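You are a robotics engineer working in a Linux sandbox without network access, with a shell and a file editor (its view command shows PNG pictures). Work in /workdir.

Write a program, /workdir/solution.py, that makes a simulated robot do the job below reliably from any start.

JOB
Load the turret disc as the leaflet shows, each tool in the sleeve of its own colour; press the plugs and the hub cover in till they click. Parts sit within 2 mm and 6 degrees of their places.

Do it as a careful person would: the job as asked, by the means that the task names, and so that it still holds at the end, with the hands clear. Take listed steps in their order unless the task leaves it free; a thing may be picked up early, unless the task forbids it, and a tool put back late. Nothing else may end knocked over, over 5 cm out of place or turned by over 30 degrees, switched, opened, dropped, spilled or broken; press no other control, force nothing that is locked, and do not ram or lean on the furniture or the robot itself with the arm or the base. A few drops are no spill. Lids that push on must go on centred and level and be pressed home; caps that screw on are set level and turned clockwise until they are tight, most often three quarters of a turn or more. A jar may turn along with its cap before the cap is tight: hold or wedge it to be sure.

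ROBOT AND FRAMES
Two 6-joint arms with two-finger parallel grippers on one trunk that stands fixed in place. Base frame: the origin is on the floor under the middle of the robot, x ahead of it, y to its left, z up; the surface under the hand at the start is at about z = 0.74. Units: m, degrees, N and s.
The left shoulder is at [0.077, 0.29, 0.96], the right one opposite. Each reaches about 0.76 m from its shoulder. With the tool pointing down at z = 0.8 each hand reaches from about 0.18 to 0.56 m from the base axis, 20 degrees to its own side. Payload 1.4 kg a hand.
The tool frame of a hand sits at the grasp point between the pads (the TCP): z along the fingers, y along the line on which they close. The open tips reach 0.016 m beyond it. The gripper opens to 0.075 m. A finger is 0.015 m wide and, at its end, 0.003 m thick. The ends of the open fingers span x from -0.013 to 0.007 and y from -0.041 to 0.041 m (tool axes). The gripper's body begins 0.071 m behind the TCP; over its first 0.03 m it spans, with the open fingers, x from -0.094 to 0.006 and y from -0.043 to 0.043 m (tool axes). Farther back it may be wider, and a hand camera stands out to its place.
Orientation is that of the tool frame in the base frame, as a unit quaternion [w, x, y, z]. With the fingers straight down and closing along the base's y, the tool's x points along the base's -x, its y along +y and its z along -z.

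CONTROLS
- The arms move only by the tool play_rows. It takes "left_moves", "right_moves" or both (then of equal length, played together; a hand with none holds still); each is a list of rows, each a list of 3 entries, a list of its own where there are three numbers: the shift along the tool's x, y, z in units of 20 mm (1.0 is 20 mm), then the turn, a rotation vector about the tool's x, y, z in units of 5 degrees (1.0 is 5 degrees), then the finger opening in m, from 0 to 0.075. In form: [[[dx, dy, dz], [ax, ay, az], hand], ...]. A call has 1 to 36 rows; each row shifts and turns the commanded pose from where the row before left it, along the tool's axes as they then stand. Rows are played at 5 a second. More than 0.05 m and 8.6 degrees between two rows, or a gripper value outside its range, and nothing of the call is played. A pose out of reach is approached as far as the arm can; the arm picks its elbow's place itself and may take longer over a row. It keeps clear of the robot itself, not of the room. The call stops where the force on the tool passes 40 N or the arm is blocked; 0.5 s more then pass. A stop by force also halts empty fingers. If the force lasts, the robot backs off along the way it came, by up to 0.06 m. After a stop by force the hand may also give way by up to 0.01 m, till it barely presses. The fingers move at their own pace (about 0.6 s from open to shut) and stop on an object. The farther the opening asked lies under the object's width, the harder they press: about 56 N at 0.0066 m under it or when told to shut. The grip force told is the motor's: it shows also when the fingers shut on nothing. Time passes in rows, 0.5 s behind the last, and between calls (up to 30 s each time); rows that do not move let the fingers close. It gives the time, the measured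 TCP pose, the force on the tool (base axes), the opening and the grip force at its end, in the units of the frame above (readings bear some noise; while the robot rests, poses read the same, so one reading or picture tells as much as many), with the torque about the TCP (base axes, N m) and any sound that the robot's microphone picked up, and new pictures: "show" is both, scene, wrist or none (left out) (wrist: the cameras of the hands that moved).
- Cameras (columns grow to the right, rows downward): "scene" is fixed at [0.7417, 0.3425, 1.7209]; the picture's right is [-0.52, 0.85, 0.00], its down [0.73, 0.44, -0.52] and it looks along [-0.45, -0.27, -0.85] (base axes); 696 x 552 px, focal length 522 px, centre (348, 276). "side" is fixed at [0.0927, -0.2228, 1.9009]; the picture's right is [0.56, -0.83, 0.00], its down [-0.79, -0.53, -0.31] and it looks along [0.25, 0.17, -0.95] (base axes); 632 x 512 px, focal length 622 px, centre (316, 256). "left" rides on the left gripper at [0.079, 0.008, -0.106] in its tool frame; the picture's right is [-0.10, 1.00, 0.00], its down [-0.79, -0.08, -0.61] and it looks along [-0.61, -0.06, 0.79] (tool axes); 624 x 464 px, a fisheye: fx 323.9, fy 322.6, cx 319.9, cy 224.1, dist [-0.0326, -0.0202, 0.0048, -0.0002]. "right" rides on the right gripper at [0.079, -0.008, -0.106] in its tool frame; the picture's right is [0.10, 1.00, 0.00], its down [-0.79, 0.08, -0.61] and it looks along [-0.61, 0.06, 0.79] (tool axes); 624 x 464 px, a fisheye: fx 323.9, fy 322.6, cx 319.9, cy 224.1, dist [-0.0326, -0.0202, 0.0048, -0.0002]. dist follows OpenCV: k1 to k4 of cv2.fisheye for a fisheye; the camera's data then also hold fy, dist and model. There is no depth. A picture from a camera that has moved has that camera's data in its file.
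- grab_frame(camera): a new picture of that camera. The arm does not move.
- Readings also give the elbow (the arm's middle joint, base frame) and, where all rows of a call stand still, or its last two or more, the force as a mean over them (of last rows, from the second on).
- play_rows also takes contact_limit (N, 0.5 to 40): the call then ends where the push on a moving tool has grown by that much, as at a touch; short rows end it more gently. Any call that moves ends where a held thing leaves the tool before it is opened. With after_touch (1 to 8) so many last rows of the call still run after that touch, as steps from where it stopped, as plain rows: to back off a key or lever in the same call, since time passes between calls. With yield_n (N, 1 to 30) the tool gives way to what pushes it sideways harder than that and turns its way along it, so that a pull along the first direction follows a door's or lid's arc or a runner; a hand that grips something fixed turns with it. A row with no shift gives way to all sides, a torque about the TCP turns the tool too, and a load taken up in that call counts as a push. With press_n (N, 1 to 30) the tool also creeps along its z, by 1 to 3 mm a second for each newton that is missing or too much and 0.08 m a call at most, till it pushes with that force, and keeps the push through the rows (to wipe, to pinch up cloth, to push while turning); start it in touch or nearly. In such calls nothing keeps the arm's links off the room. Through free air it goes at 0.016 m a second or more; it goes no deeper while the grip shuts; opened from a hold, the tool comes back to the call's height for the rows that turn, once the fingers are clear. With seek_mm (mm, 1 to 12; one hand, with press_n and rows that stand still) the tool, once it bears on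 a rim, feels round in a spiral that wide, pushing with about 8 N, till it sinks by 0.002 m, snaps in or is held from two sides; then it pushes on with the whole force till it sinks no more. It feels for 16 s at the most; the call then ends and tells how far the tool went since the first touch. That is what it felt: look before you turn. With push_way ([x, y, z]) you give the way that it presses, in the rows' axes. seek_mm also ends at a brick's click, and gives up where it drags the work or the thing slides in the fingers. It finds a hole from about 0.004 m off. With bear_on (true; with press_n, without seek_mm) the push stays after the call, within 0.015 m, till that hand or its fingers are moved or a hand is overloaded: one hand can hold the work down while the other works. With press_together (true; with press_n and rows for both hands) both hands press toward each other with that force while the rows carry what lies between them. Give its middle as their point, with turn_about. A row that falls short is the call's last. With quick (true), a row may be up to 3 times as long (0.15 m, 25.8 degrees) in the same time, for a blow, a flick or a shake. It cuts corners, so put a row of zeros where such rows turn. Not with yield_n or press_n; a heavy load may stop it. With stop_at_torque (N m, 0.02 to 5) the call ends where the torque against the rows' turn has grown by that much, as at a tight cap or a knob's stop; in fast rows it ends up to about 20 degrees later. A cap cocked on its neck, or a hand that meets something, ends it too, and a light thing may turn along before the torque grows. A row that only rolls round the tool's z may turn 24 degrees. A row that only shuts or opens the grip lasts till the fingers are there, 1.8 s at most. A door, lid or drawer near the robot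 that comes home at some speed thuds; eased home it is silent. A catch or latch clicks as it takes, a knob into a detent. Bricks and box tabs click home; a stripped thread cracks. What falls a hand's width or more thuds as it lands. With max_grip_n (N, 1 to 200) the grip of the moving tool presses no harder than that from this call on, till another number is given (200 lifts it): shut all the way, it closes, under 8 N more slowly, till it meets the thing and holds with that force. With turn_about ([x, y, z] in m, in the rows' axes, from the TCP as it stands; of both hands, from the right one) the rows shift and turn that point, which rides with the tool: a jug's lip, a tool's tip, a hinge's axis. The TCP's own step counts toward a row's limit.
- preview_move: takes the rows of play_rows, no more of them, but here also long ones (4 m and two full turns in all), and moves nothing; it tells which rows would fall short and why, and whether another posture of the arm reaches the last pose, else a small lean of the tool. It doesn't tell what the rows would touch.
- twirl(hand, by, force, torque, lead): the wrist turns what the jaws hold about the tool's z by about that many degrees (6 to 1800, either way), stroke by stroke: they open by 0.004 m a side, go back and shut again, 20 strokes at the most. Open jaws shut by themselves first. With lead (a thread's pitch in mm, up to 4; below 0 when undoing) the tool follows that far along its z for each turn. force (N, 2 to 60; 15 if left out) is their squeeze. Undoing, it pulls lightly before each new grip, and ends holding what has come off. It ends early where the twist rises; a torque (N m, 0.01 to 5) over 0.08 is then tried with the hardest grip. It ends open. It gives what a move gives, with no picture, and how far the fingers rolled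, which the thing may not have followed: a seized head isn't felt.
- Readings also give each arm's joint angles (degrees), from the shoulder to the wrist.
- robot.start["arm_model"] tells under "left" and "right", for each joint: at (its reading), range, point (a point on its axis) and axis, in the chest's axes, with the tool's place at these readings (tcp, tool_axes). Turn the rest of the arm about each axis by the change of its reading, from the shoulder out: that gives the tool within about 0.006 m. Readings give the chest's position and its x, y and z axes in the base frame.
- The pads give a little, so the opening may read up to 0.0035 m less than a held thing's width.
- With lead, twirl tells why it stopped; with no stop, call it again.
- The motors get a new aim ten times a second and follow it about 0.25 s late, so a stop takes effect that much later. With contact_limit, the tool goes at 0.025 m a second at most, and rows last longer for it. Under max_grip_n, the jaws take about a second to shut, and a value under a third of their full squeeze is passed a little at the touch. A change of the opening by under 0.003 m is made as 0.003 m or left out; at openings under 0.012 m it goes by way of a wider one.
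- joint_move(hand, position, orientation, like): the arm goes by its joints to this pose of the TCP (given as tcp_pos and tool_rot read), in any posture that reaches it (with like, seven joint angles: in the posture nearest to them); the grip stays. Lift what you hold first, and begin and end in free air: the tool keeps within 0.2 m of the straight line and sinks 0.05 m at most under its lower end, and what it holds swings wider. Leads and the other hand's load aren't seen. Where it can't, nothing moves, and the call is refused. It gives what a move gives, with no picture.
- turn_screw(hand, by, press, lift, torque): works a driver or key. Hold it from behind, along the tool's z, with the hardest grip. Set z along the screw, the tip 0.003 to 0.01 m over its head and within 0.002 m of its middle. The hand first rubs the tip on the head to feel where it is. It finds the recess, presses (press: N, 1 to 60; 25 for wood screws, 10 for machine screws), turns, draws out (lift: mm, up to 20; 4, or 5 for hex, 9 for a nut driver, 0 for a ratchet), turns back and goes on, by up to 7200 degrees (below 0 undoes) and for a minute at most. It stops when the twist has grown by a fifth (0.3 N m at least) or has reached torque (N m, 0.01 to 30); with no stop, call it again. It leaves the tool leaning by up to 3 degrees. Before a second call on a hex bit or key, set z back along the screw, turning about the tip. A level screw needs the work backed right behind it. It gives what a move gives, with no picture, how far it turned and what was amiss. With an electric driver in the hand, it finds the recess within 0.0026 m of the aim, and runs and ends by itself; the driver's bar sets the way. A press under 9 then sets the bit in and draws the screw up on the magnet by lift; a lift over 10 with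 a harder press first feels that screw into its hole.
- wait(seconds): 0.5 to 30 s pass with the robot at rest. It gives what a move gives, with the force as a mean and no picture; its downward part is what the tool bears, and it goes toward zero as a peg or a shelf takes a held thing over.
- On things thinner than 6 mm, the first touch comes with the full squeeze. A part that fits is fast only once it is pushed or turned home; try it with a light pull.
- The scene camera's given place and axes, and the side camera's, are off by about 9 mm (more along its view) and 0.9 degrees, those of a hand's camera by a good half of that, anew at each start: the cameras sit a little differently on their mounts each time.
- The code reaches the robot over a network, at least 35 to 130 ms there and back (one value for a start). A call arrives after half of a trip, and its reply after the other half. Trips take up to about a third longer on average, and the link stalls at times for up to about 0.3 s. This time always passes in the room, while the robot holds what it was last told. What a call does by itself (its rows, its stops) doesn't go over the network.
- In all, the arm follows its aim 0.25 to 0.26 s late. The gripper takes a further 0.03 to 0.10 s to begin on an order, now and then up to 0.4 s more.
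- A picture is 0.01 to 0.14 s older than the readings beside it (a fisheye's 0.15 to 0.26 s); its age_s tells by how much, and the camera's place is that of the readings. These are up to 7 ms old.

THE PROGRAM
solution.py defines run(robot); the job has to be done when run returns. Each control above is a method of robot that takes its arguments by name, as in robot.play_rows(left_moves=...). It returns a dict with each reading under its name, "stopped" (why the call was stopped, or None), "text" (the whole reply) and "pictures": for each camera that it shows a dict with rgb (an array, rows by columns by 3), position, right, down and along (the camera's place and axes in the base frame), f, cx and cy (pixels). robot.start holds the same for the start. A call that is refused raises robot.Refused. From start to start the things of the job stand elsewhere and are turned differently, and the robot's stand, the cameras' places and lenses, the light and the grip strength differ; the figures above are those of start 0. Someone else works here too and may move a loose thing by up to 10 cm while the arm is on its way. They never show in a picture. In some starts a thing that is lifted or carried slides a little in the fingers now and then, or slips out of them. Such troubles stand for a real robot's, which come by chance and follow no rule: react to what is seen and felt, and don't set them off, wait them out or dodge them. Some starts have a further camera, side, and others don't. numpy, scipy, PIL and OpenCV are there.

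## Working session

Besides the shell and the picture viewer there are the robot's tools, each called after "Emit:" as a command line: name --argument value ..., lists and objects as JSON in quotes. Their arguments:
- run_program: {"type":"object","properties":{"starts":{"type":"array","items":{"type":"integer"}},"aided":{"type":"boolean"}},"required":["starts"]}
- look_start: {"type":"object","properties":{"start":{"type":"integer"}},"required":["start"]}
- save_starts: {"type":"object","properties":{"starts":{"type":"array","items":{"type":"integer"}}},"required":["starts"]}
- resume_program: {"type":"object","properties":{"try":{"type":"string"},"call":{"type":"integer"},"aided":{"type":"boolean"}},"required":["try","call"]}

Start 0 reads:
time: 0.0
left_tcp_pos: [0.3088, 0.1289, 0.9799]
left_tool_rot: [0.0, -0.002, 1.0, 0.003]
left_force: [-0.3, 1.1, 0.9]
left_moment: [-0.02, 0.0, -0.04]
left_width: 0.075
left_gripper_force: 0.1
left_joint angles: [30.4, 14.8, 0.0, 87.8, 77.5, 90.2, 30.6]
left_elbow: [0.135, 0.2559, 1.2151]
right_tcp_pos: [0.2937, -0.1591, 1.0175]
right_tool_rot: [-0.001, 0.001, 1.0, 0.001]
right_force: [0.4, -0.6, -0.7]
right_moment: [-0.01, 0.01, 0.04]
right_width: 0.075
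right_gripper_force: 0.1
right_joint angles: [26.8, 9.1, 0.0, 86.2, 84.7, 89.8, 26.9]
right_elbow: [0.1149, -0.2722, 1.2211]
chest position: [0.0, -0.0001, 0.96]
chest axes: [[1.0, 0.0004, 0.0], [-0.0004, 1.0, 0.0], [0.0, 0.0, 1.0]]
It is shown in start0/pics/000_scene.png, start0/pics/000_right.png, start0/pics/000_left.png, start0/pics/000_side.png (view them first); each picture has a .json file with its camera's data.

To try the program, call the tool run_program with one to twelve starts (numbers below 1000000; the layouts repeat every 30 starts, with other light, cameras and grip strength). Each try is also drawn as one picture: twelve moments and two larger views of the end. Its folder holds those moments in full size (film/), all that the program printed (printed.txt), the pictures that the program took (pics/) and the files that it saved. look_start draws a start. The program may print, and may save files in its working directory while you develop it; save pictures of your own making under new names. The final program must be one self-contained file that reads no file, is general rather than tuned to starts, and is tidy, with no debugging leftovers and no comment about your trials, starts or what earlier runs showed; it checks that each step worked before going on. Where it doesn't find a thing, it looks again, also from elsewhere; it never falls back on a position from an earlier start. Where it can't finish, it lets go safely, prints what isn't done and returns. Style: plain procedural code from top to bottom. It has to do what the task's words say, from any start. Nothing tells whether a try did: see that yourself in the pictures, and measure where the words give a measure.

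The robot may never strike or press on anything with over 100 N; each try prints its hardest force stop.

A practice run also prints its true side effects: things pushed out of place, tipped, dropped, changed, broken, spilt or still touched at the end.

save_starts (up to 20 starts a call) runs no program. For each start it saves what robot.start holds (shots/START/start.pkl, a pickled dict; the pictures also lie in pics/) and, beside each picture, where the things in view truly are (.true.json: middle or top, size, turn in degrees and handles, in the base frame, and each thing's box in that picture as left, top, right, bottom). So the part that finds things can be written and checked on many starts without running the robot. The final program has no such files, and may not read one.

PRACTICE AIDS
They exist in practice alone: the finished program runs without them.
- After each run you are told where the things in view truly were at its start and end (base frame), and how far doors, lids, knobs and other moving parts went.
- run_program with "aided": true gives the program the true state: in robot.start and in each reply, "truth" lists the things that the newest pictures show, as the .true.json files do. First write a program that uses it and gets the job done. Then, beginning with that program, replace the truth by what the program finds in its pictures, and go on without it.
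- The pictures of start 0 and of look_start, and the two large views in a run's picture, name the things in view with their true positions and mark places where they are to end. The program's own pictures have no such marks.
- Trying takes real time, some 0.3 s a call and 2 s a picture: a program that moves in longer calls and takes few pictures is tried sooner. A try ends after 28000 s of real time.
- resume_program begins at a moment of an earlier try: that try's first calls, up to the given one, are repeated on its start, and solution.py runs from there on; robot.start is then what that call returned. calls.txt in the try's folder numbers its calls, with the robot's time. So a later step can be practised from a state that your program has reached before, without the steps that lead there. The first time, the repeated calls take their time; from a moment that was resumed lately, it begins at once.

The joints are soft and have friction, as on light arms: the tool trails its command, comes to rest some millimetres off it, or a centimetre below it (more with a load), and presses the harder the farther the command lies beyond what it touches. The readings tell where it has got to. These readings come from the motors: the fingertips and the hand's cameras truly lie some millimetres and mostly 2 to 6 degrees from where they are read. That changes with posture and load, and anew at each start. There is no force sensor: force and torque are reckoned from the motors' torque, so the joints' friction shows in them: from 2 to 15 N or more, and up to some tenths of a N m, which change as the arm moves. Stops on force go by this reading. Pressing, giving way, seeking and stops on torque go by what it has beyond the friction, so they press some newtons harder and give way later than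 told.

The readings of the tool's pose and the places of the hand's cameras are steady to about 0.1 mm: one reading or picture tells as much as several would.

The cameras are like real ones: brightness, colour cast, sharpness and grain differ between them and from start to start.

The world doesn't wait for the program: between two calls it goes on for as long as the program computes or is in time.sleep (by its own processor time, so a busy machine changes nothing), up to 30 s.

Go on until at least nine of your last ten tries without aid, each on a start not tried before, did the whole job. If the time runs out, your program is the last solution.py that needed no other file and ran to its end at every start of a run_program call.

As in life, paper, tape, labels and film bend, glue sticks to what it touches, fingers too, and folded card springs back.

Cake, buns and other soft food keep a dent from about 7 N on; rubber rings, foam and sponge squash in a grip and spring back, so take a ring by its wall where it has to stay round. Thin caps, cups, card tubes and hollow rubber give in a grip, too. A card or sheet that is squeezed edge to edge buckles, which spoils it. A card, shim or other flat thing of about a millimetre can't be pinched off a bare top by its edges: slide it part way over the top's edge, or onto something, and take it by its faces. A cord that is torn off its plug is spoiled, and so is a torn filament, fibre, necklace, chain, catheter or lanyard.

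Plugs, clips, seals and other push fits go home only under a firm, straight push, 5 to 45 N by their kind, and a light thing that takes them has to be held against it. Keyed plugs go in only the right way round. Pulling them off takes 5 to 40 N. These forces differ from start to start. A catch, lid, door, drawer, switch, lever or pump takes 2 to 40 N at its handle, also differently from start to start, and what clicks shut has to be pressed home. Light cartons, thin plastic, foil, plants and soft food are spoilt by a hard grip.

```bash
cd /workdir; ls -laR . | head -50; cat start0/pics/*.json; nproc; free -g; python3 -c "import numpy, scipy, cv2, PIL; print(numpy.__version__, scipy.__version__, cv2.__version__, PIL.__version__)"; pip list 2>/dev/null
```

```text
.:
total 16
drwxr-xr-x  4 agent agent 4096 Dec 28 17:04 .
drwxr-xr-x 22 root  root  4096 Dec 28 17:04 ..
drwxr-xr-x  2 agent agent 4096 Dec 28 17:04 pics
drwxr-xr-x  3 agent agent 4096 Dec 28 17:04 start0

./pics:
total 8
drwxr-xr-x 2 agent agent 4096 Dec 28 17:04 .
drwxr-xr-x 4 agent agent 4096 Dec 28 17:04 ..

./start0:
total 12
drwxr-xr-x 3 agent agent 4096 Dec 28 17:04 .
drwxr-xr-x 4 agent agent 4096 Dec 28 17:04 ..
drwxr-xr-x 2 agent agent 4096 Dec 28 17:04 pics

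./start0/pics:
total 1900
drwxr-xr-x 2 agent agent   4096 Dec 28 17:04 .
drwxr-xr-x 3 agent agent   4096 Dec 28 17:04 ..
-rw-r--r-- 1 agent agent    277 Jan  1  1970 000_left.json
-rw-r--r-- 1 agent agent 447599 Jan  1  1970 000_left.png
-rw-r--r-- 1 agent agent    275 Jan  1  1970 000_right.json
-rw-r--r-- 1 agent agent 404968 Jan  1  1970 000_right.png
-rw-r--r-- 1 agent agent    196 Jan  1  1970 000_scene.json
-rw-r--r-- 1 agent agent 553254 Jan  1  1970 000_scene.png
-rw-r--r-- 1 agent agent    197 Jan  1  1970 000_side.json
-rw-r--r-- 1 agent agent 506942 Jan  1  1970 000_side.png
{"position": [0.2291, 0.1356, 1.0857], "right": [0.0943, 0.9955, 0.0025], "down": [0.7867, -0.0761, 0.6126], "along": [0.6101, -0.0558, -0.7903], "f": 323.9, "cx": 319.9, "cy": 224.1, "fy": 322.6, "dist": [-0.0326, -0.0202, 0.0048, -0.0002], "model": "fisheye", "age_s": 0.241}{"position": [0.214, -0.1671, 1.124], "right": [-0.0959, 0.9954, 0.0008], "down": [0.7875, 0.0754, 0.6117], "along": [0.6088, 0.0593, -0.7911], "f": 323.9, "cx": 319.9, "cy": 224.1, "fy": 322.6, "dist": [-0.0326, -0.0202, 0.0048, -0.0002], "model": "fisheye", "age_s": 0.235}{"position": [0.7417, 0.3425, 1.7209], "right": [-0.5199, 0.8542, 0.0], "down": [0.7286, 0.4434, -0.5221], "along": [-0.446, -0.2714, -0.8529], "f": 521.5, "cx": 348.0, "cy": 276.0, "age_s": 0.02}{"position": [0.0927, -0.2228, 1.9009], "right": [0.559, -0.8292, 0.0], "down": [-0.7891, -0.5319, -0.3073], "along": [0.2548, 0.1718, -0.9516], "f": 621.6, "cx": 316.0, "cy": 256.0, "age_s": 0.03}2
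               total        used        free      shared  buff/cache   available
Mem:               3           0           3           0           0           3
Swap:              0           0           0
2.3.5 1.16.1 4.12.0 12.3.0
```

View /workdir/start0/pics/000_scene.png

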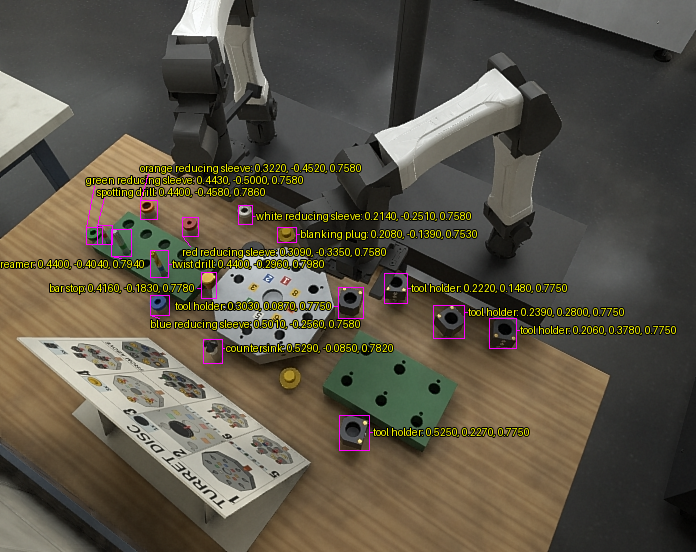

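View /workdir/start0/pics/000_side.png

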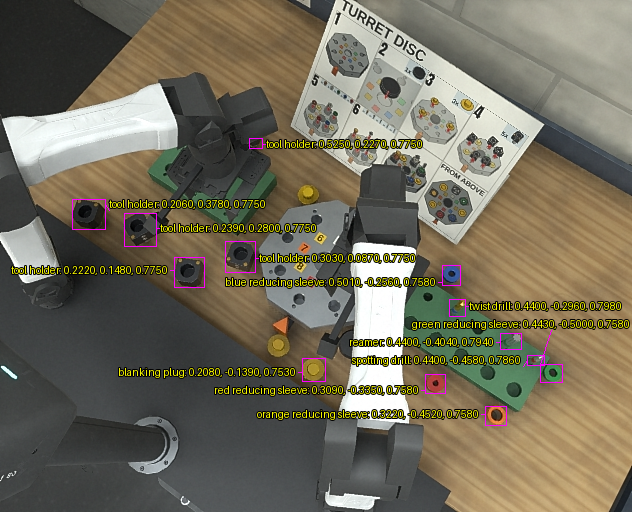

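View /workdir/start0/pics/000_left.png

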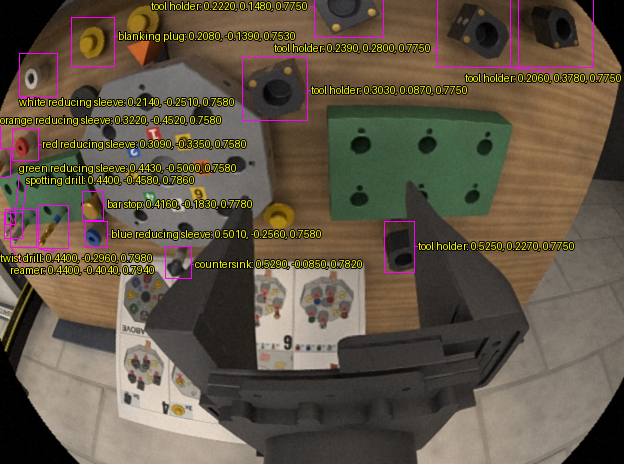

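View /workdir/start0/pics/000_right.png

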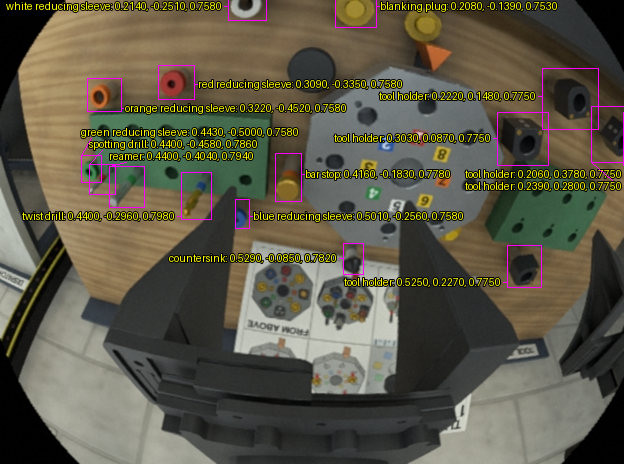

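Emit:
save_starts --starts '[0,1,2,3,4,5,6,7,8,9,10,11,12,13,14,15,16,17,18,19]'

```text
shots/0: start.pkl, pics/000_scene.true.json, pics/000_right.true.json, pics/000_left.true.json, pics/000_side.true.json
shots/1: start.pkl, pics/000_scene.true.json, pics/000_right.true.json, pics/000_left.true.json, pics/000_side.true.json
shots/2: start.pkl, pics/000_scene.true.json, pics/000_right.true.json, pics/000_left.true.json, pics/000_side.true.json
shots/3: start.pkl, pics/000_scene.true.json, pics/000_right.true.json, pics/000_left.true.json, pics/000_side.true.json
shots/4: start.pkl, pics/000_scene.true.json, pics/000_right.true.json, pics/000_left.true.json, pics/000_side.true.json
shots/5: start.pkl, pics/000_scene.true.json, pics/000_right.true.json, pics/000_left.true.json, pics/000_side.true.json
shots/6: start.pkl, pics/000_scene.true.json, pics/000_right.true.json, pics/000_left.true.json, pics/000_side.true.json
shots/7: start.pkl, pics/000_scene.true.json, pics/000_right.true.json, pics/000_left.true.json, pics/000_side.true.json
shots/8: start.pkl, pics/000_scene.true.json, pics/000_right.true.json, pics/000_left.true.json, pics/000_side.true.json
shots/9: start.pkl, pics/000_scene.true.json, pics/000_right.true.json, pics/000_left.true.json, pics/000_side.true.json
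shots/10: start.pkl, pics/000_scene.true.json, pics/000_right.true.json, pics/000_left.true.json, pics/000_side.true.json
shots/11: start.pkl, pics/000_scene.true.json, pics/000_right.true.json, pics/000_left.true.json, pics/000_side.true.json
shots/12: start.pkl, pics/000_scene.true.json, pics/000_right.true.json, pics/000_left.true.json, pics/000_side.true.json
shots/13: start.pkl, pics/000_scene.true.json, pics/000_right.true.json, pics/000_left.true.json, pics/000_side.true.json
shots/14: start.pkl, pics/000_scene.true.json, pics/000_right.true.json, pics/000_left.true.json, pics/000_side.true.json
shots/15: start.pkl, pics/000_scene.true.json, pics/000_right.true.json, pics/000_left.true.json, pics/000_side.true.json
shots/16: start.pkl, pics/000_scene.true.json, pics/000_right.true.json, pics/000_left.true.json, pics/000_side.true.json
shots/17: start.pkl, pics/000_scene.true.json, pics/000_right.true.json, pics/000_left.true.json, pics/000_side.true.json
shots/18: start.pkl, pics/000_scene.true.json, pics/000_right.true.json, pics/000_left.true.json, pics/000_side.true.json
shots/19: start.pkl, pics/000_scene.true.json, pics/000_right.true.json, pics/000_left.true.json, pics/000_side.true.json
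```

```bash
cd /workdir; ls -R shots | head -40; cat shots/0/pics/*scene*.true.json
```

```text
shots:
0
1
10
11
12
13
14
15
16
17
18
19
2
3
4
5
6
7
8
9

shots/0:
pics
start.pkl

shots/0/pics:
000_left.json
000_left.png
000_left.true.json
000_right.json
000_right.png
000_right.true.json
000_scene.json
000_scene.png
000_scene.true.json
000_side.json
000_side.png
000_side.true.json

{"time_s": 0.0, "things": [{"name": "tool holder", "centre": [0.206, 0.378, 0.775], "size": [0.044, 0.044, 0.07], "yaw": 22.0, "tilt": 0, "foot_top_z": [0.74, 0.81], "box": [489, 318, 516, 348]}, {"name": "red reducing sleeve", "centre": [0.309, -0.335, 0.758], "size": [0.032, 0.032, 0.036], "yaw": 128.0, "tilt": 0, "foot_top_z": [0.74, 0.776], "box": [182, 217, 198, 236]}, {"name": "spotting drill", "centre": [0.44, -0.458, 0.786], "size": [0.01, 0.01, 0.085], "yaw": -90.0, "tilt": 0, "foot_top_z": [0.744, 0.829], "box": [97, 225, 112, 244]}, {"name": "tool holder", "centre": [0.303, 0.087, 0.775], "size": [0.044, 0.044, 0.07], "yaw": -164.0, "tilt": 0, "foot_top_z": [0.74, 0.81], "box": [338, 287, 363, 318]}, {"name": "blue reducing sleeve", "centre": [0.501, -0.256, 0.758], "size": [0.032, 0.032, 0.036], "yaw": -49.0, "tilt": 0, "foot_top_z": [0.74, 0.776], "box": [150, 295, 169, 315]}, {"name": "twist drill", "centre": [0.44, -0.296, 0.798], "size": [0.012, 0.012, 0.108], "yaw": -90.0, "tilt": 0, "foot_top_z": [0.744, 0.851], "box": [150, 250, 168, 277]}, {"name": "tool holder", "centre": [0.222, 0.148, 0.775], "size": [0.044, 0.044, 0.07], "yaw": 26.0, "tilt": 0, "foot_top_z": [0.74, 0.81], "box": [384, 273, 407, 303]}, {"name": "green reducing sleeve", "centre": [0.443, -0.5, 0.758], "size": [0.032, 0.032, 0.036], "yaw": -2.0, "tilt": 0, "foot_top_z": [0.74, 0.776], "box": [86, 227, 102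, 244]}, {"name": "reamer", "centre": [0.44, -0.404, 0.794], "size": [0.015, 0.015, 0.1], "yaw": -90.0, "tilt": 0, "foot_top_z": [0.744, 0.844], "box": [111, 229, 131, 256]}, {"name": "tool holder", "centre": [0.239, 0.28, 0.775], "size": [0.044, 0.044, 0.07], "yaw": -114.0, "tilt": 0, "foot_top_z": [0.74, 0.81], "box": [433, 305, 464, 338]}, {"name": "white reducing sleeve", "centre": [0.214, -0.251, 0.758], "size": [0.032, 0.032, 0.036], "yaw": -145.0, "tilt": 0, "foot_top_z": [0.74, 0.776], "box": [238, 205, 252, 224]}, {"name": "countersink", "centre": [0.529, -0.085, 0.782], "size": [0.028, 0.028, 0.084], "yaw": -177.0, "tilt": 0, "foot_top_z": [0.74, 0.824], "box": [203, 339, 222, 363]}, {"name": "tool holder", "centre": [0.525, 0.227, 0.775], "size": [0.044, 0.044, 0.07], "yaw": 104.0, "tilt": 0, "foot_top_z": [0.74, 0.81], "box": [339, 415, 369, 450]}, {"name": "orange reducing sleeve", "centre": [0.322, -0.452, 0.758], "size": [0.032, 0.032, 0.036], "yaw": 24.0, "tilt": 0, "foot_top_z": [0.74, 0.776], "box": [140, 200, 157, 219]}, {"name": "bar stop", "centre": [0.416, -0.183, 0.778], "size": [0.028, 0.028, 0.076], "yaw": 165.0, "tilt": 0, "foot_top_z": [0.74, 0.816], "box": [201, 272, 216, 298]}, {"name": "blanking plug", "centre": [0.208, -0.139, 0.753], "size": [0.042, 0.042, 0.027], "yaw": 153.0, "tilt": 0, "foot_top_z": [0.74, 0.767], "box": [277, 227, 296, 242]}]}
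```

```bash
cd /workdir; cat > /tmp/a.py <<'E'
import pickle, json
s=pickle.load(open('shots/0/start.pkl','rb'))
for k,v in s.items():
    if k=='pictures':
        for c,p in v.items(): print(c,{a:(b if a!='rgb' else b.shape) for a,b in p.items()})
    else: print(k,':',v)
for c in ['side','left','right']:
    for t in json.load(open(f'shots/0/pics/000_{c}.true.json'))['things']: print(c,t)
E
python3 /tmp/a.py
```

```text
stopped : None
text : time: 0.0
left_tcp_pos: [0.3088, 0.1289, 0.9799]
left_tool_rot: [0.0, -0.002, 1.0, 0.003]
left_force: [-0.3, 1.1, 0.9]
left_moment: [-0.02, 0.0, -0.04]
left_width: 0.075
left_gripper_force: 0.1
left_joint angles: [30.4, 14.8, 0.0, 87.8, 77.5, 90.2, 30.6]
left_elbow: [0.135, 0.2559, 1.2151]
right_tcp_pos: [0.2937, -0.1591, 1.0175]
right_tool_rot: [-0.001, 0.001, 1.0, 0.001]
right_force: [0.4, -0.6, -0.7]
right_moment: [-0.01, 0.01, 0.04]
right_width: 0.075
right_gripper_force: 0.1
right_joint angles: [26.8, 9.1, 0.0, 86.2, 84.7, 89.8, 26.9]
right_elbow: [0.1149, -0.2722, 1.2211]
chest position: [0.0, -0.0001, 0.96]
chest axes: [[1.0, 0.0004, 0.0], [-0.0004, 1.0, 0.0], [0.0, 0.0, 1.0]]
time : 0.0
left_tcp_pos : [0.3088, 0.1289, 0.9799]
left_tool_rot : [0.0, -0.002, 1.0, 0.003]
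left_force : [-0.3, 1.1, 0.9]
left_moment : [-0.02, 0.0, -0.04]
left_width : 0.075
left_gripper_force : 0.1
left_joint angles : [30.4, 14.8, 0.0, 87.8, 77.5, 90.2, 30.6]
left_elbow : [0.135, 0.2559, 1.2151]
right_tcp_pos : [0.2937, -0.1591, 1.0175]
right_tool_rot : [-0.001, 0.001, 1.0, 0.001]
right_force : [0.4, -0.6, -0.7]
right_moment : [-0.01, 0.01, 0.04]
right_width : 0.075
right_gripper_force : 0.1
right_joint angles : [26.8, 9.1, 0.0, 86.2, 84.7, 89.8, 26.9]
right_elbow : [0.1149, -0.2722, 1.2211]
chest position : [0.0, -0.0001, 0.96]
chest axes : [[1.0, 0.0004, 0.0], [-0.0004, 1.0, 0.0], [0.0, 0.0, 1.0]]
scene {'position': array([0.7417, 0.3425, 1.7209]), 'right': array([-0.5199,  0.8542,  0.    ]), 'down': array([ 0.7286,  0.4434, -0.5221]), 'along': array([-0.446 , -0.2714, -0.8529]), 'f': 521.5, 'cx': 348.0, 'cy': 276.0, 'age_s': 0.02, 'rgb': (552, 696, 3)}
right {'position': array([ 0.214 , -0.1671,  1.124 ]), 'right': array([-9.590e-02,  9.954e-01,  8.000e-04]), 'down': array([0.7875, 0.0754, 0.6117]), 'along': array([ 0.6088,  0.0593, -0.7911]), 'f': 323.9, 'cx': 319.9, 'cy': 224.1, 'fy': 322.6, 'dist': array([-0.0326, -0.0202,  0.0048, -0.0002]), 'model': 'fisheye', 'age_s': 0.235, 'rgb': (464, 624, 3)}
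left {'position': array([0.2291, 0.1356, 1.0857]), 'right': array([0.0943, 0.9955, 0.0025]), 'down': array([ 0.7867, -0.0761,  0.6126]), 'along': array([ 0.6101, -0.0558, -0.7903]), 'f': 323.9, 'cx': 319.9, 'cy': 224.1, 'fy': 322.6, 'dist': array([-0.0326, -0.0202,  0.0048, -0.0002]), 'model': 'fisheye', 'age_s': 0.241, 'rgb': (464, 624, 3)}
side {'position': array([ 0.0927, -0.2228,  1.9009]), 'right': array([ 0.559 , -0.8292,  0.    ]), 'down': array([-0.7891, -0.5319, -0.3073]), 'along': array([ 0.2548,  0.1718, -0.9516]), 'f': 621.6, 'cx': 316.0, 'cy': 256.0, 'age_s': 0.03, 'rgb': (512, 632, 3)}
arm_model : {'left': {'at': [30.4, 14.84, 0.0, 87.81, 77.5, 90.2, 30.56], 'range': [[-148.0, 173.0], [-88.0, 118.0], [0.0, 0.0], [2.0, 175.0], [-88.0, 88.0], [2.0, 178.0], [-118.0, 118.0]], 'point': [[0.06, 0.3, -0.0409], [0.0772, 0.2899, 0.0], [0.0772, 0.2899, 0.0], [0.1356, 0.2556, 0.2552], [0.3531, 0.128, 0.26], [0.387, 0.1081, 0.1859], [0.3529, 0.1283, 0.1507]], 'axis': [[0.0, 0.0, -1.0], [0.5061, 0.8625, 0.0], [0.0, 0.0, 0.0], [0.5061, 0.8625, 0.0], [0.5061, 0.8625, 0.0], [0.8625, -0.5061, -0.0028], [0.0007, -0.0044, 1.0]], 'slides': [False, False, False, False, False, False, False], 'tcp': [0.3088, 0.1287, 0.0198], 'tool_axes': [[-1.0, -0.0027, 0.0007], [-0.0027, 1.0, 0.0044], [-0.0007, 0.0044, -1.0]]}, 'right': {'at': [26.81, 9.14, 0.0, 86.19, 84.73, 89.84, 26.93], 'range': [[-148.0, 173.0], [-88.0, 118.0], [0.0, 0.0], [2.0, 175.0], [-88.0, 88.0], [2.0, 178.0], [-118.0, 118.0]], 'point': [[0.06, -0.3, -0.0409], [0.0778, -0.291, 0.0], [0.0778, -0.291, 0.0], [0.1153, -0.2721, 0.2607], [0.338, -0.1595, 0.2976], [0.3732, -0.1418, 0.2236], [0.3378, -0.1595, 0.1883]], 'axis': [[0.0, 0.0, 1.0], [-0.451, 0.8925, 0.0], [0.0, 0.0, 0.0], [-0.451, 0.8925, 0.0], [-0.451, 0.8925, 0.0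], [-0.8925, -0.451, 0.0011], [-0.0023, 0.002, -1.0]], 'slides': [False, False, False, False, False, False, False], 'tcp': [0.2935, -0.1592, 0.0574], 'tool_axes': [[-1.0, 0.0022, 0.0023], [0.0022, 1.0, 0.002], [-0.0023, 0.002, -1.0]]}}
side {'name': 'tool holder', 'centre': [0.206, 0.378, 0.775], 'size': [0.044, 0.044, 0.07], 'yaw': 22.0, 'tilt': 0, 'foot_top_z': [0.74, 0.81], 'box': [72, 199, 105, 229]}
side {'name': 'red reducing sleeve', 'centre': [0.309, -0.335, 0.758], 'size': [0.032, 0.032, 0.036], 'yaw': 128.0, 'tilt': 0, 'foot_top_z': [0.74, 0.776], 'box': [425, 374, 445, 393]}
side {'name': 'spotting drill', 'centre': [0.44, -0.458, 0.786], 'size': [0.01, 0.01, 0.085], 'yaw': -90.0, 'tilt': 0, 'foot_top_z': [0.744, 0.829], 'box': [527, 355, 544, 365]}
side {'name': 'tool holder', 'centre': [0.303, 0.087, 0.775], 'size': [0.044, 0.044, 0.07], 'yaw': -164.0, 'tilt': 0, 'foot_top_z': [0.74, 0.81], 'box': [225, 241, 255, 272]}
side {'name': 'blue reducing sleeve', 'centre': [0.501, -0.256, 0.758], 'size': [0.032, 0.032, 0.036], 'yaw': -49.0, 'tilt': 0, 'foot_top_z': [0.74, 0.776], 'box': [442, 265, 460, 285]}
side {'name': 'twist drill', 'centre': [0.44, -0.296, 0.798], 'size': [0.012, 0.012, 0.108], 'yaw': -90.0, 'tilt': 0, 'foot_top_z': [0.744, 0.851], 'box': [449, 299, 465, 316]}
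side {'name': 'tool holder', 'centre': [0.222, 0.148, 0.775], 'size': [0.044, 0.044, 0.07], 'yaw': 26.0, 'tilt': 0, 'foot_top_z': [0.74, 0.81], 'box': [174, 257, 204, 287]}
side {'name': 'green reducing sleeve', 'centre': [0.443, -0.5, 0.758], 'size': [0.032, 0.032, 0.036], 'yaw': -2.0, 'tilt': 0, 'foot_top_z': [0.74, 0.776], 'box': [540, 364, 562, 382]}
side {'name': 'reamer', 'centre': [0.44, -0.404, 0.794], 'size': [0.015, 0.015, 0.1], 'yaw': -90.0, 'tilt': 0, 'foot_top_z': [0.744, 0.844], 'box': [500, 333, 521, 349]}
side {'name': 'tool holder', 'centre': [0.239, 0.28, 0.775], 'size': [0.044, 0.044, 0.07], 'yaw': -114.0, 'tilt': 0, 'foot_top_z': [0.74, 0.81], 'box': [124, 213, 156, 246]}
side {'name': 'white reducing sleeve', 'centre': [0.214, -0.251, 0.758], 'size': [0.032, 0.032, 0.036], 'yaw': -145.0, 'tilt': 0, 'foot_top_z': [0.74, 0.776]}
side {'name': 'countersink', 'centre': [0.529, -0.085, 0.782], 'size': [0.028, 0.028, 0.084], 'yaw': -177.0, 'tilt': 0, 'foot_top_z': [0.74, 0.824]}
side {'name': 'tool holder', 'centre': [0.525, 0.227, 0.775], 'size': [0.044, 0.044, 0.07], 'yaw': 104.0, 'tilt': 0, 'foot_top_z': [0.74, 0.81], 'box': [249, 138, 262, 148]}
side {'name': 'orange reducing sleeve', 'centre': [0.322, -0.452, 0.758], 'size': [0.032, 0.032, 0.036], 'yaw': 24.0, 'tilt': 0, 'foot_top_z': [0.74, 0.776], 'box': [485, 406, 506, 425]}
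side {'name': 'bar stop', 'centre': [0.416, -0.183, 0.778], 'size': [0.028, 0.028, 0.076], 'yaw': 165.0, 'tilt': 0, 'foot_top_z': [0.74, 0.816]}
side {'name': 'blanking plug', 'centre': [0.208, -0.139, 0.753], 'size': [0.042, 0.042, 0.027], 'yaw': 153.0, 'tilt': 0, 'foot_top_z': [0.74, 0.767], 'box': [302, 358, 325, 381]}
left {'name': 'tool holder', 'centre': [0.206, 0.378, 0.775], 'size': [0.044, 0.044, 0.07], 'yaw': 22.0, 'tilt': 0, 'foot_top_z': [0.74, 0.81], 'box': [510, -16, 593, 67]}
left {'name': 'red reducing sleeve', 'centre': [0.309, -0.335, 0.758], 'size': [0.032, 0.032, 0.036], 'yaw': 128.0, 'tilt': 0, 'foot_top_z': [0.74, 0.776], 'box': [12, 128, 38, 160]}
left {'name': 'spotting drill', 'centre': [0.44, -0.458, 0.786], 'size': [0.01, 0.01, 0.085], 'yaw': -90.0, 'tilt': 0, 'foot_top_z': [0.744, 0.829], 'box': [4, 212, 22, 238]}
left {'name': 'tool holder', 'centre': [0.303, 0.087, 0.775], 'size': [0.044, 0.044, 0.07], 'yaw': -164.0, 'tilt': 0, 'foot_top_z': [0.74, 0.81], 'box': [242, 57, 307, 120]}
left {'name': 'blue reducing sleeve', 'centre': [0.501, -0.256, 0.758], 'size': [0.032, 0.032, 0.036], 'yaw': -49.0, 'tilt': 0, 'foot_top_z': [0.74, 0.776], 'box': [85, 221, 107, 247]}
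left {'name': 'twist drill', 'centre': [0.44, -0.296, 0.798], 'size': [0.012, 0.012, 0.108], 'yaw': -90.0, 'tilt': 0, 'foot_top_z': [0.744, 0.851], 'box': [38, 205, 68, 248]}
left {'name': 'tool holder', 'centre': [0.222, 0.148, 0.775], 'size': [0.044, 0.044, 0.07], 'yaw': 26.0, 'tilt': 0, 'foot_top_z': [0.74, 0.81], 'box': [314, -25, 383, 37]}
left {'name': 'green reducing sleeve', 'centre': [0.443, -0.5, 0.758], 'size': [0.032, 0.032, 0.036], 'yaw': -2.0, 'tilt': 0, 'foot_top_z': [0.74, 0.776], 'box': [5, 209, 15, 224]}
left {'name': 'reamer', 'centre': [0.44, -0.404, 0.794], 'size': [0.015, 0.015, 0.1], 'yaw': -90.0, 'tilt': 0, 'foot_top_z': [0.744, 0.844], 'box': [10, 209, 36, 247]}
left {'name': 'tool holder', 'centre': [0.239, 0.28, 0.775], 'size': [0.044, 0.044, 0.07], 'yaw': -114.0, 'tilt': 0, 'foot_top_z': [0.74, 0.81], 'box': [437, -5, 518, 67]}
left {'name': 'white reducing sleeve', 'centre': [0.214, -0.251, 0.758], 'size': [0.032, 0.032, 0.036], 'yaw': -145.0, 'tilt': 0, 'foot_top_z': [0.74, 0.776], 'box': [19, 53, 57, 96]}
left {'name': 'countersink', 'centre': [0.529, -0.085, 0.782], 'size': [0.028, 0.028, 0.084], 'yaw': -177.0, 'tilt': 0, 'foot_top_z': [0.74, 0.824], 'box': [165, 246, 191, 278]}
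left {'name': 'tool holder', 'centre': [0.525, 0.227, 0.775], 'size': [0.044, 0.044, 0.07], 'yaw': 104.0, 'tilt': 0, 'foot_top_z': [0.74, 0.81], 'box': [384, 221, 414, 272]}
left {'name': 'orange reducing sleeve', 'centre': [0.322, -0.452, 0.758], 'size': [0.032, 0.032, 0.036], 'yaw': 24.0, 'tilt': 0, 'foot_top_z': [0.74, 0.776], 'box': [-11, 148, 10, 177]}
left {'name': 'bar stop', 'centre': [0.416, -0.183, 0.778], 'size': [0.028, 0.028, 0.076], 'yaw': 165.0, 'tilt': 0, 'foot_top_z': [0.74, 0.816], 'box': [82, 191, 103, 220]}
left {'name': 'blanking plug', 'centre': [0.208, -0.139, 0.753], 'size': [0.042, 0.042, 0.027], 'yaw': 153.0, 'tilt': 0, 'foot_top_z': [0.74, 0.767], 'box': [71, 17, 114, 66]}
right {'name': 'tool holder', 'centre': [0.206, 0.378, 0.775], 'size': [0.044, 0.044, 0.07], 'yaw': 22.0, 'tilt': 0, 'foot_top_z': [0.74, 0.81], 'box': [623, 112, 659, 162]}
right {'name': 'red reducing sleeve', 'centre': [0.309, -0.335, 0.758], 'size': [0.032, 0.032, 0.036], 'yaw': 128.0, 'tilt': 0, 'foot_top_z': [0.74, 0.776], 'box': [158, 65, 194, 99]}
right {'name': 'spotting drill', 'centre': [0.44, -0.458, 0.786], 'size': [0.01, 0.01, 0.085], 'yaw': -90.0, 'tilt': 0, 'foot_top_z': [0.744, 0.829], 'box': [89, 164, 115, 194]}
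right {'name': 'tool holder', 'centre': [0.303, 0.087, 0.775], 'size': [0.044, 0.044, 0.07], 'yaw': -164.0, 'tilt': 0, 'foot_top_z': [0.74, 0.81], 'box': [497, 112, 548, 165]}
right {'name': 'blue reducing sleeve', 'centre': [0.501, -0.256, 0.758], 'size': [0.032, 0.032, 0.036], 'yaw': -49.0, 'tilt': 0, 'foot_top_z': [0.74, 0.776], 'box': [235, 199, 249, 228]}
right {'name': 'twist drill', 'centre': [0.44, -0.296, 0.798], 'size': [0.012, 0.012, 0.108], 'yaw': -90.0, 'tilt': 0, 'foot_top_z': [0.744, 0.851], 'box': [181, 172, 211, 219]}
right {'name': 'tool holder', 'centre': [0.222, 0.148, 0.775], 'size': [0.044, 0.044, 0.07], 'yaw': 26.0, 'tilt': 0, 'foot_top_z': [0.74, 0.81], 'box': [542, 68, 598, 129]}
right {'name': 'green reducing sleeve', 'centre': [0.443, -0.5, 0.758], 'size': [0.032, 0.032, 0.036], 'yaw': -2.0, 'tilt': 0, 'foot_top_z': [0.74, 0.776], 'box': [81, 155, 101, 182]}
right {'name': 'reamer', 'centre': [0.44, -0.404, 0.794], 'size': [0.015, 0.015, 0.1], 'yaw': -90.0, 'tilt': 0, 'foot_top_z': [0.744, 0.844], 'box': [109, 166, 144, 207]}
right {'name': 'tool holder', 'centre': [0.239, 0.28, 0.775], 'size': [0.044, 0.044, 0.07], 'yaw': -114.0, 'tilt': 0, 'foot_top_z': [0.74, 0.81], 'box': [591, 106, 634, 162]}
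right {'name': 'white reducing sleeve', 'centre': [0.214, -0.251, 0.758], 'size': [0.032, 0.032, 0.036], 'yaw': -145.0, 'tilt': 0, 'foot_top_z': [0.74, 0.776], 'box': [228, -12, 266, 20]}
right {'name': 'countersink', 'centre': [0.529, -0.085, 0.782], 'size': [0.028, 0.028, 0.084], 'yaw': -177.0, 'tilt': 0, 'foot_top_z': [0.74, 0.824], 'box': [343, 243, 363, 274]}
right {'name': 'tool holder', 'centre': [0.525, 0.227, 0.775], 'size': [0.044, 0.044, 0.07], 'yaw': 104.0, 'tilt': 0, 'foot_top_z': [0.74, 0.81], 'box': [507, 245, 541, 287]}
right {'name': 'orange reducing sleeve', 'centre': [0.322, -0.452, 0.758], 'size': [0.032, 0.032, 0.036], 'yaw': 24.0, 'tilt': 0, 'foot_top_z': [0.74, 0.776], 'box': [87, 78, 121, 111]}
right {'name': 'bar stop', 'centre': [0.416, -0.183, 0.778], 'size': [0.028, 0.028, 0.076], 'yaw': 165.0, 'tilt': 0, 'foot_top_z': [0.74, 0.816], 'box': [275, 153, 301, 201]}
right {'name': 'blanking plug', 'centre': [0.208, -0.139, 0.753], 'size': [0.042, 0.042, 0.027], 'yaw': 153.0, 'tilt': 0, 'foot_top_z': [0.74, 0.767], 'box': [335, -9, 376, 27]}
```

```bash
cd /workdir; mkdir -p v; cat > /tmp/a.py <<'E'
from PIL import Image
import os
ims=[Image.open(f'shots/{i}/pics/000_scene.png') for i in range(6)]
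W,H=ims[0].size
print([im.size for im in ims])
o=Image.new('RGB',(W*3,H*2))
for i,im in enumerate(ims): o.paste(im,((i%3)*W,(i//3)*H))
o.save('v/m.png')
im=Image.open('shots/0/pics/000_side.png').crop((280,0,560,260)).resize((1120,1040),Image.LANCZOS); im.save('v/l.png')
E
python3 /tmp/a.py
```

```text
[(696, 552), (696, 552), (696, 552), (696, 552), (696, 552), (696, 552)]
```

View /workdir/v/m.png

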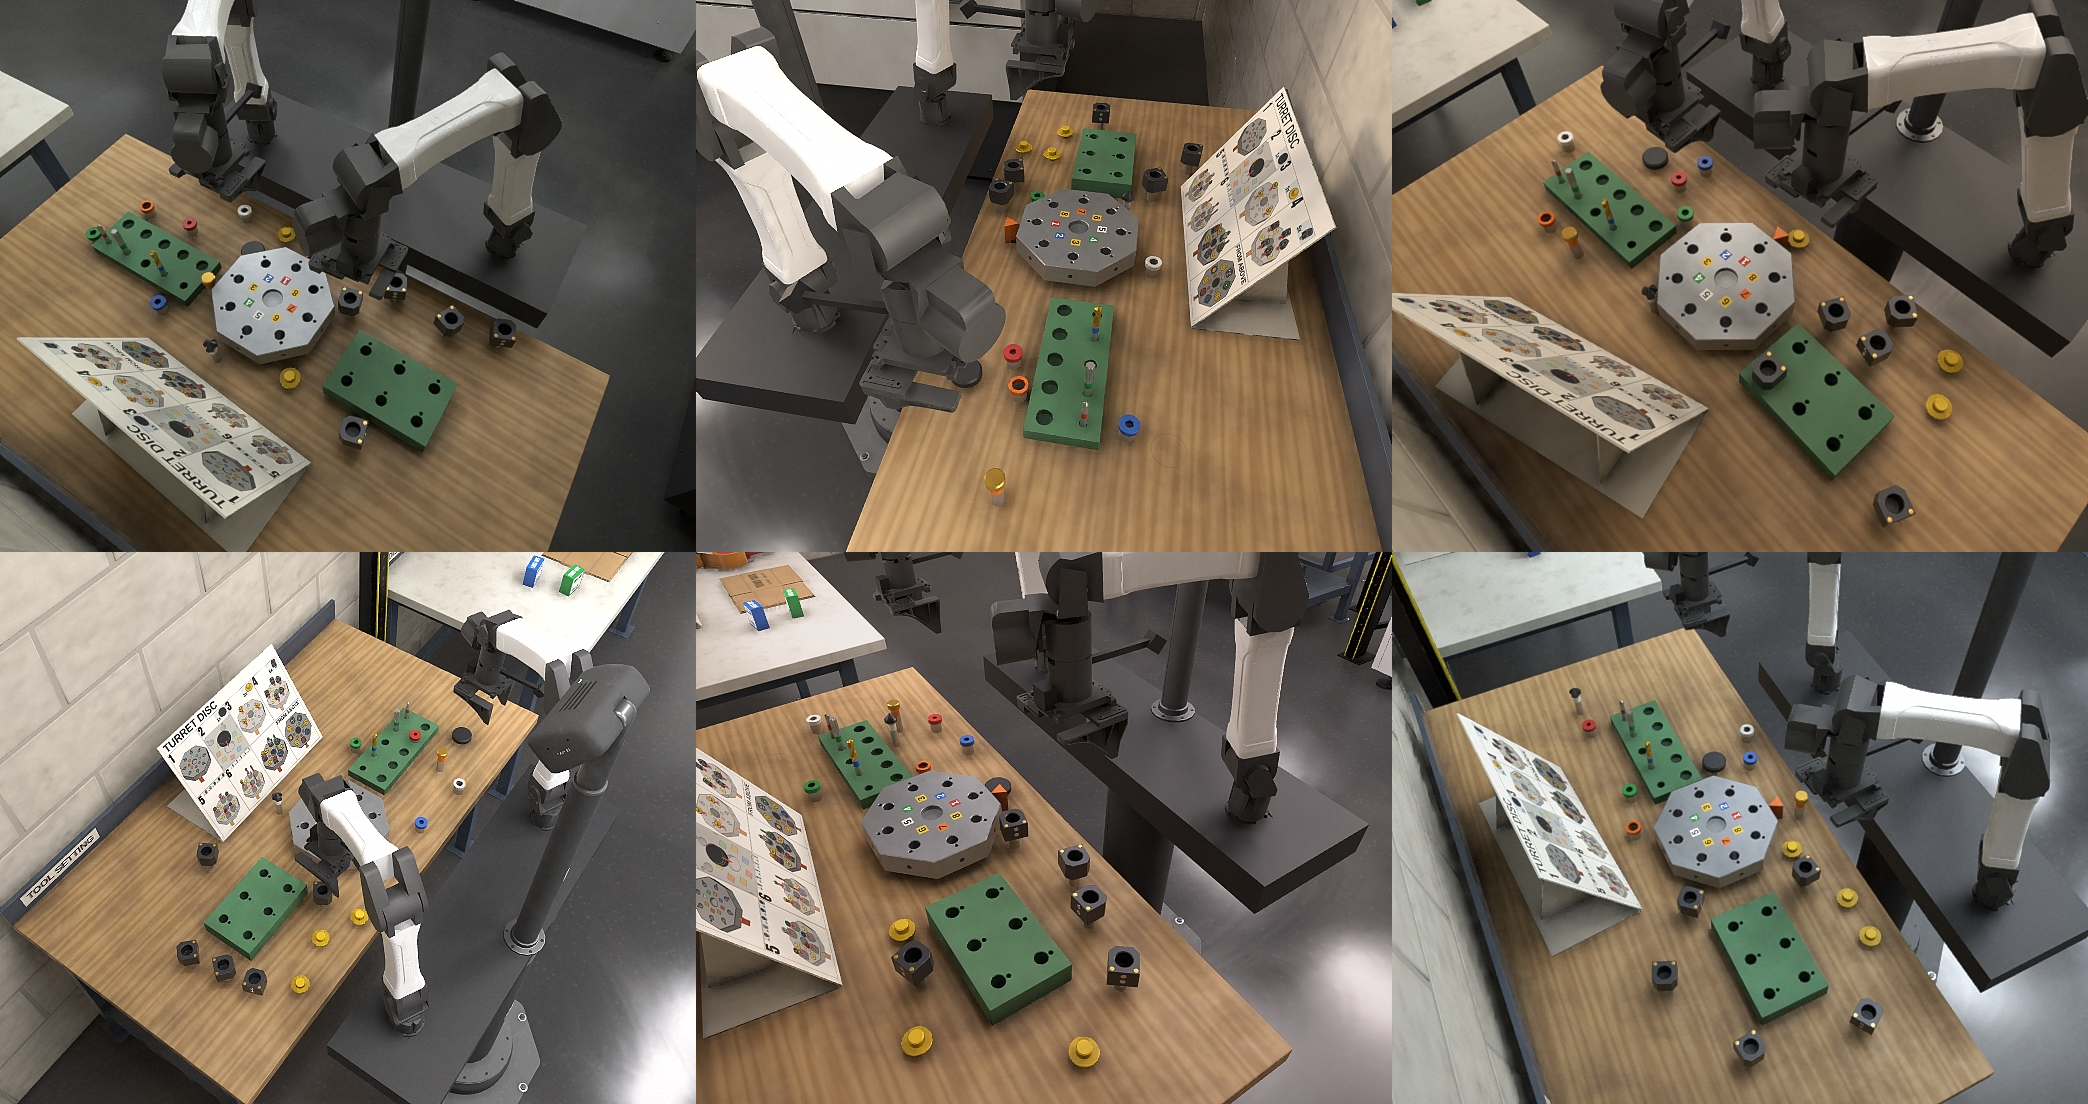

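View /workdir/v/l.png

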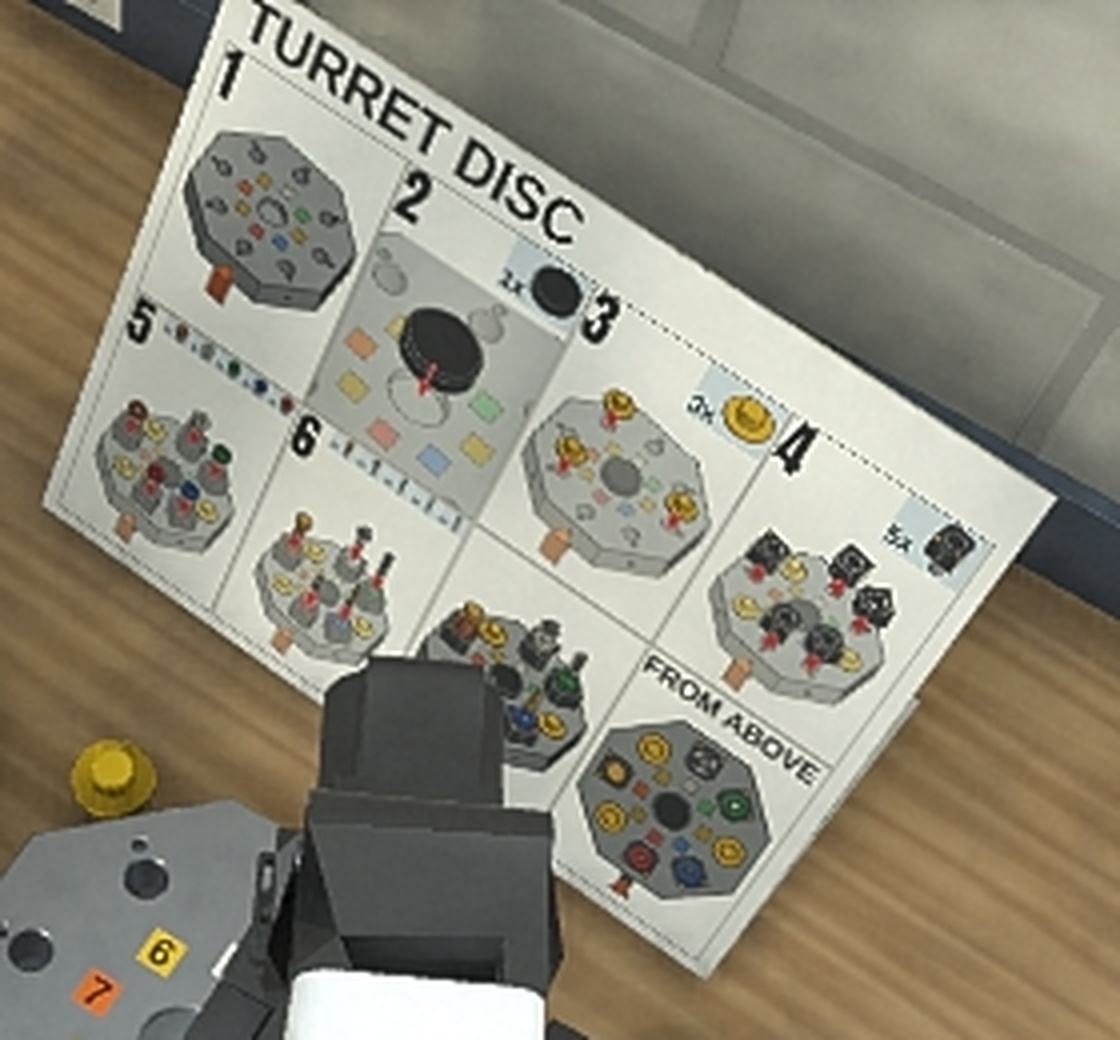

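Emit:
save_starts --starts '[20,21,22,23,24,25,26,27,28,29]'

```text
shots/20: start.pkl, pics/000_scene.true.json, pics/000_right.true.json, pics/000_left.true.json, pics/000_side.true.json
shots/21: start.pkl, pics/000_scene.true.json, pics/000_right.true.json, pics/000_left.true.json, pics/000_side.true.json
shots/22: start.pkl, pics/000_scene.true.json, pics/000_right.true.json, pics/000_left.true.json, pics/000_side.true.json
shots/23: start.pkl, pics/000_scene.true.json, pics/000_right.true.json, pics/000_left.true.json, pics/000_side.true.json
shots/24: start.pkl, pics/000_scene.true.json, pics/000_right.true.json, pics/000_left.true.json, pics/000_side.true.json
shots/25: start.pkl, pics/000_scene.true.json, pics/000_right.true.json, pics/000_left.true.json, pics/000_side.true.json
shots/26: start.pkl, pics/000_scene.true.json, pics/000_right.true.json, pics/000_left.true.json, pics/000_side.true.json
shots/27: start.pkl, pics/000_scene.true.json, pics/000_right.true.json, pics/000_left.true.json, pics/000_side.true.json
shots/28: start.pkl, pics/000_scene.true.json, pics/000_right.true.json, pics/000_left.true.json, pics/000_side.true.json
shots/29: start.pkl, pics/000_scene.true.json, pics/000_right.true.json, pics/000_left.true.json, pics/000_side.true.json
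```

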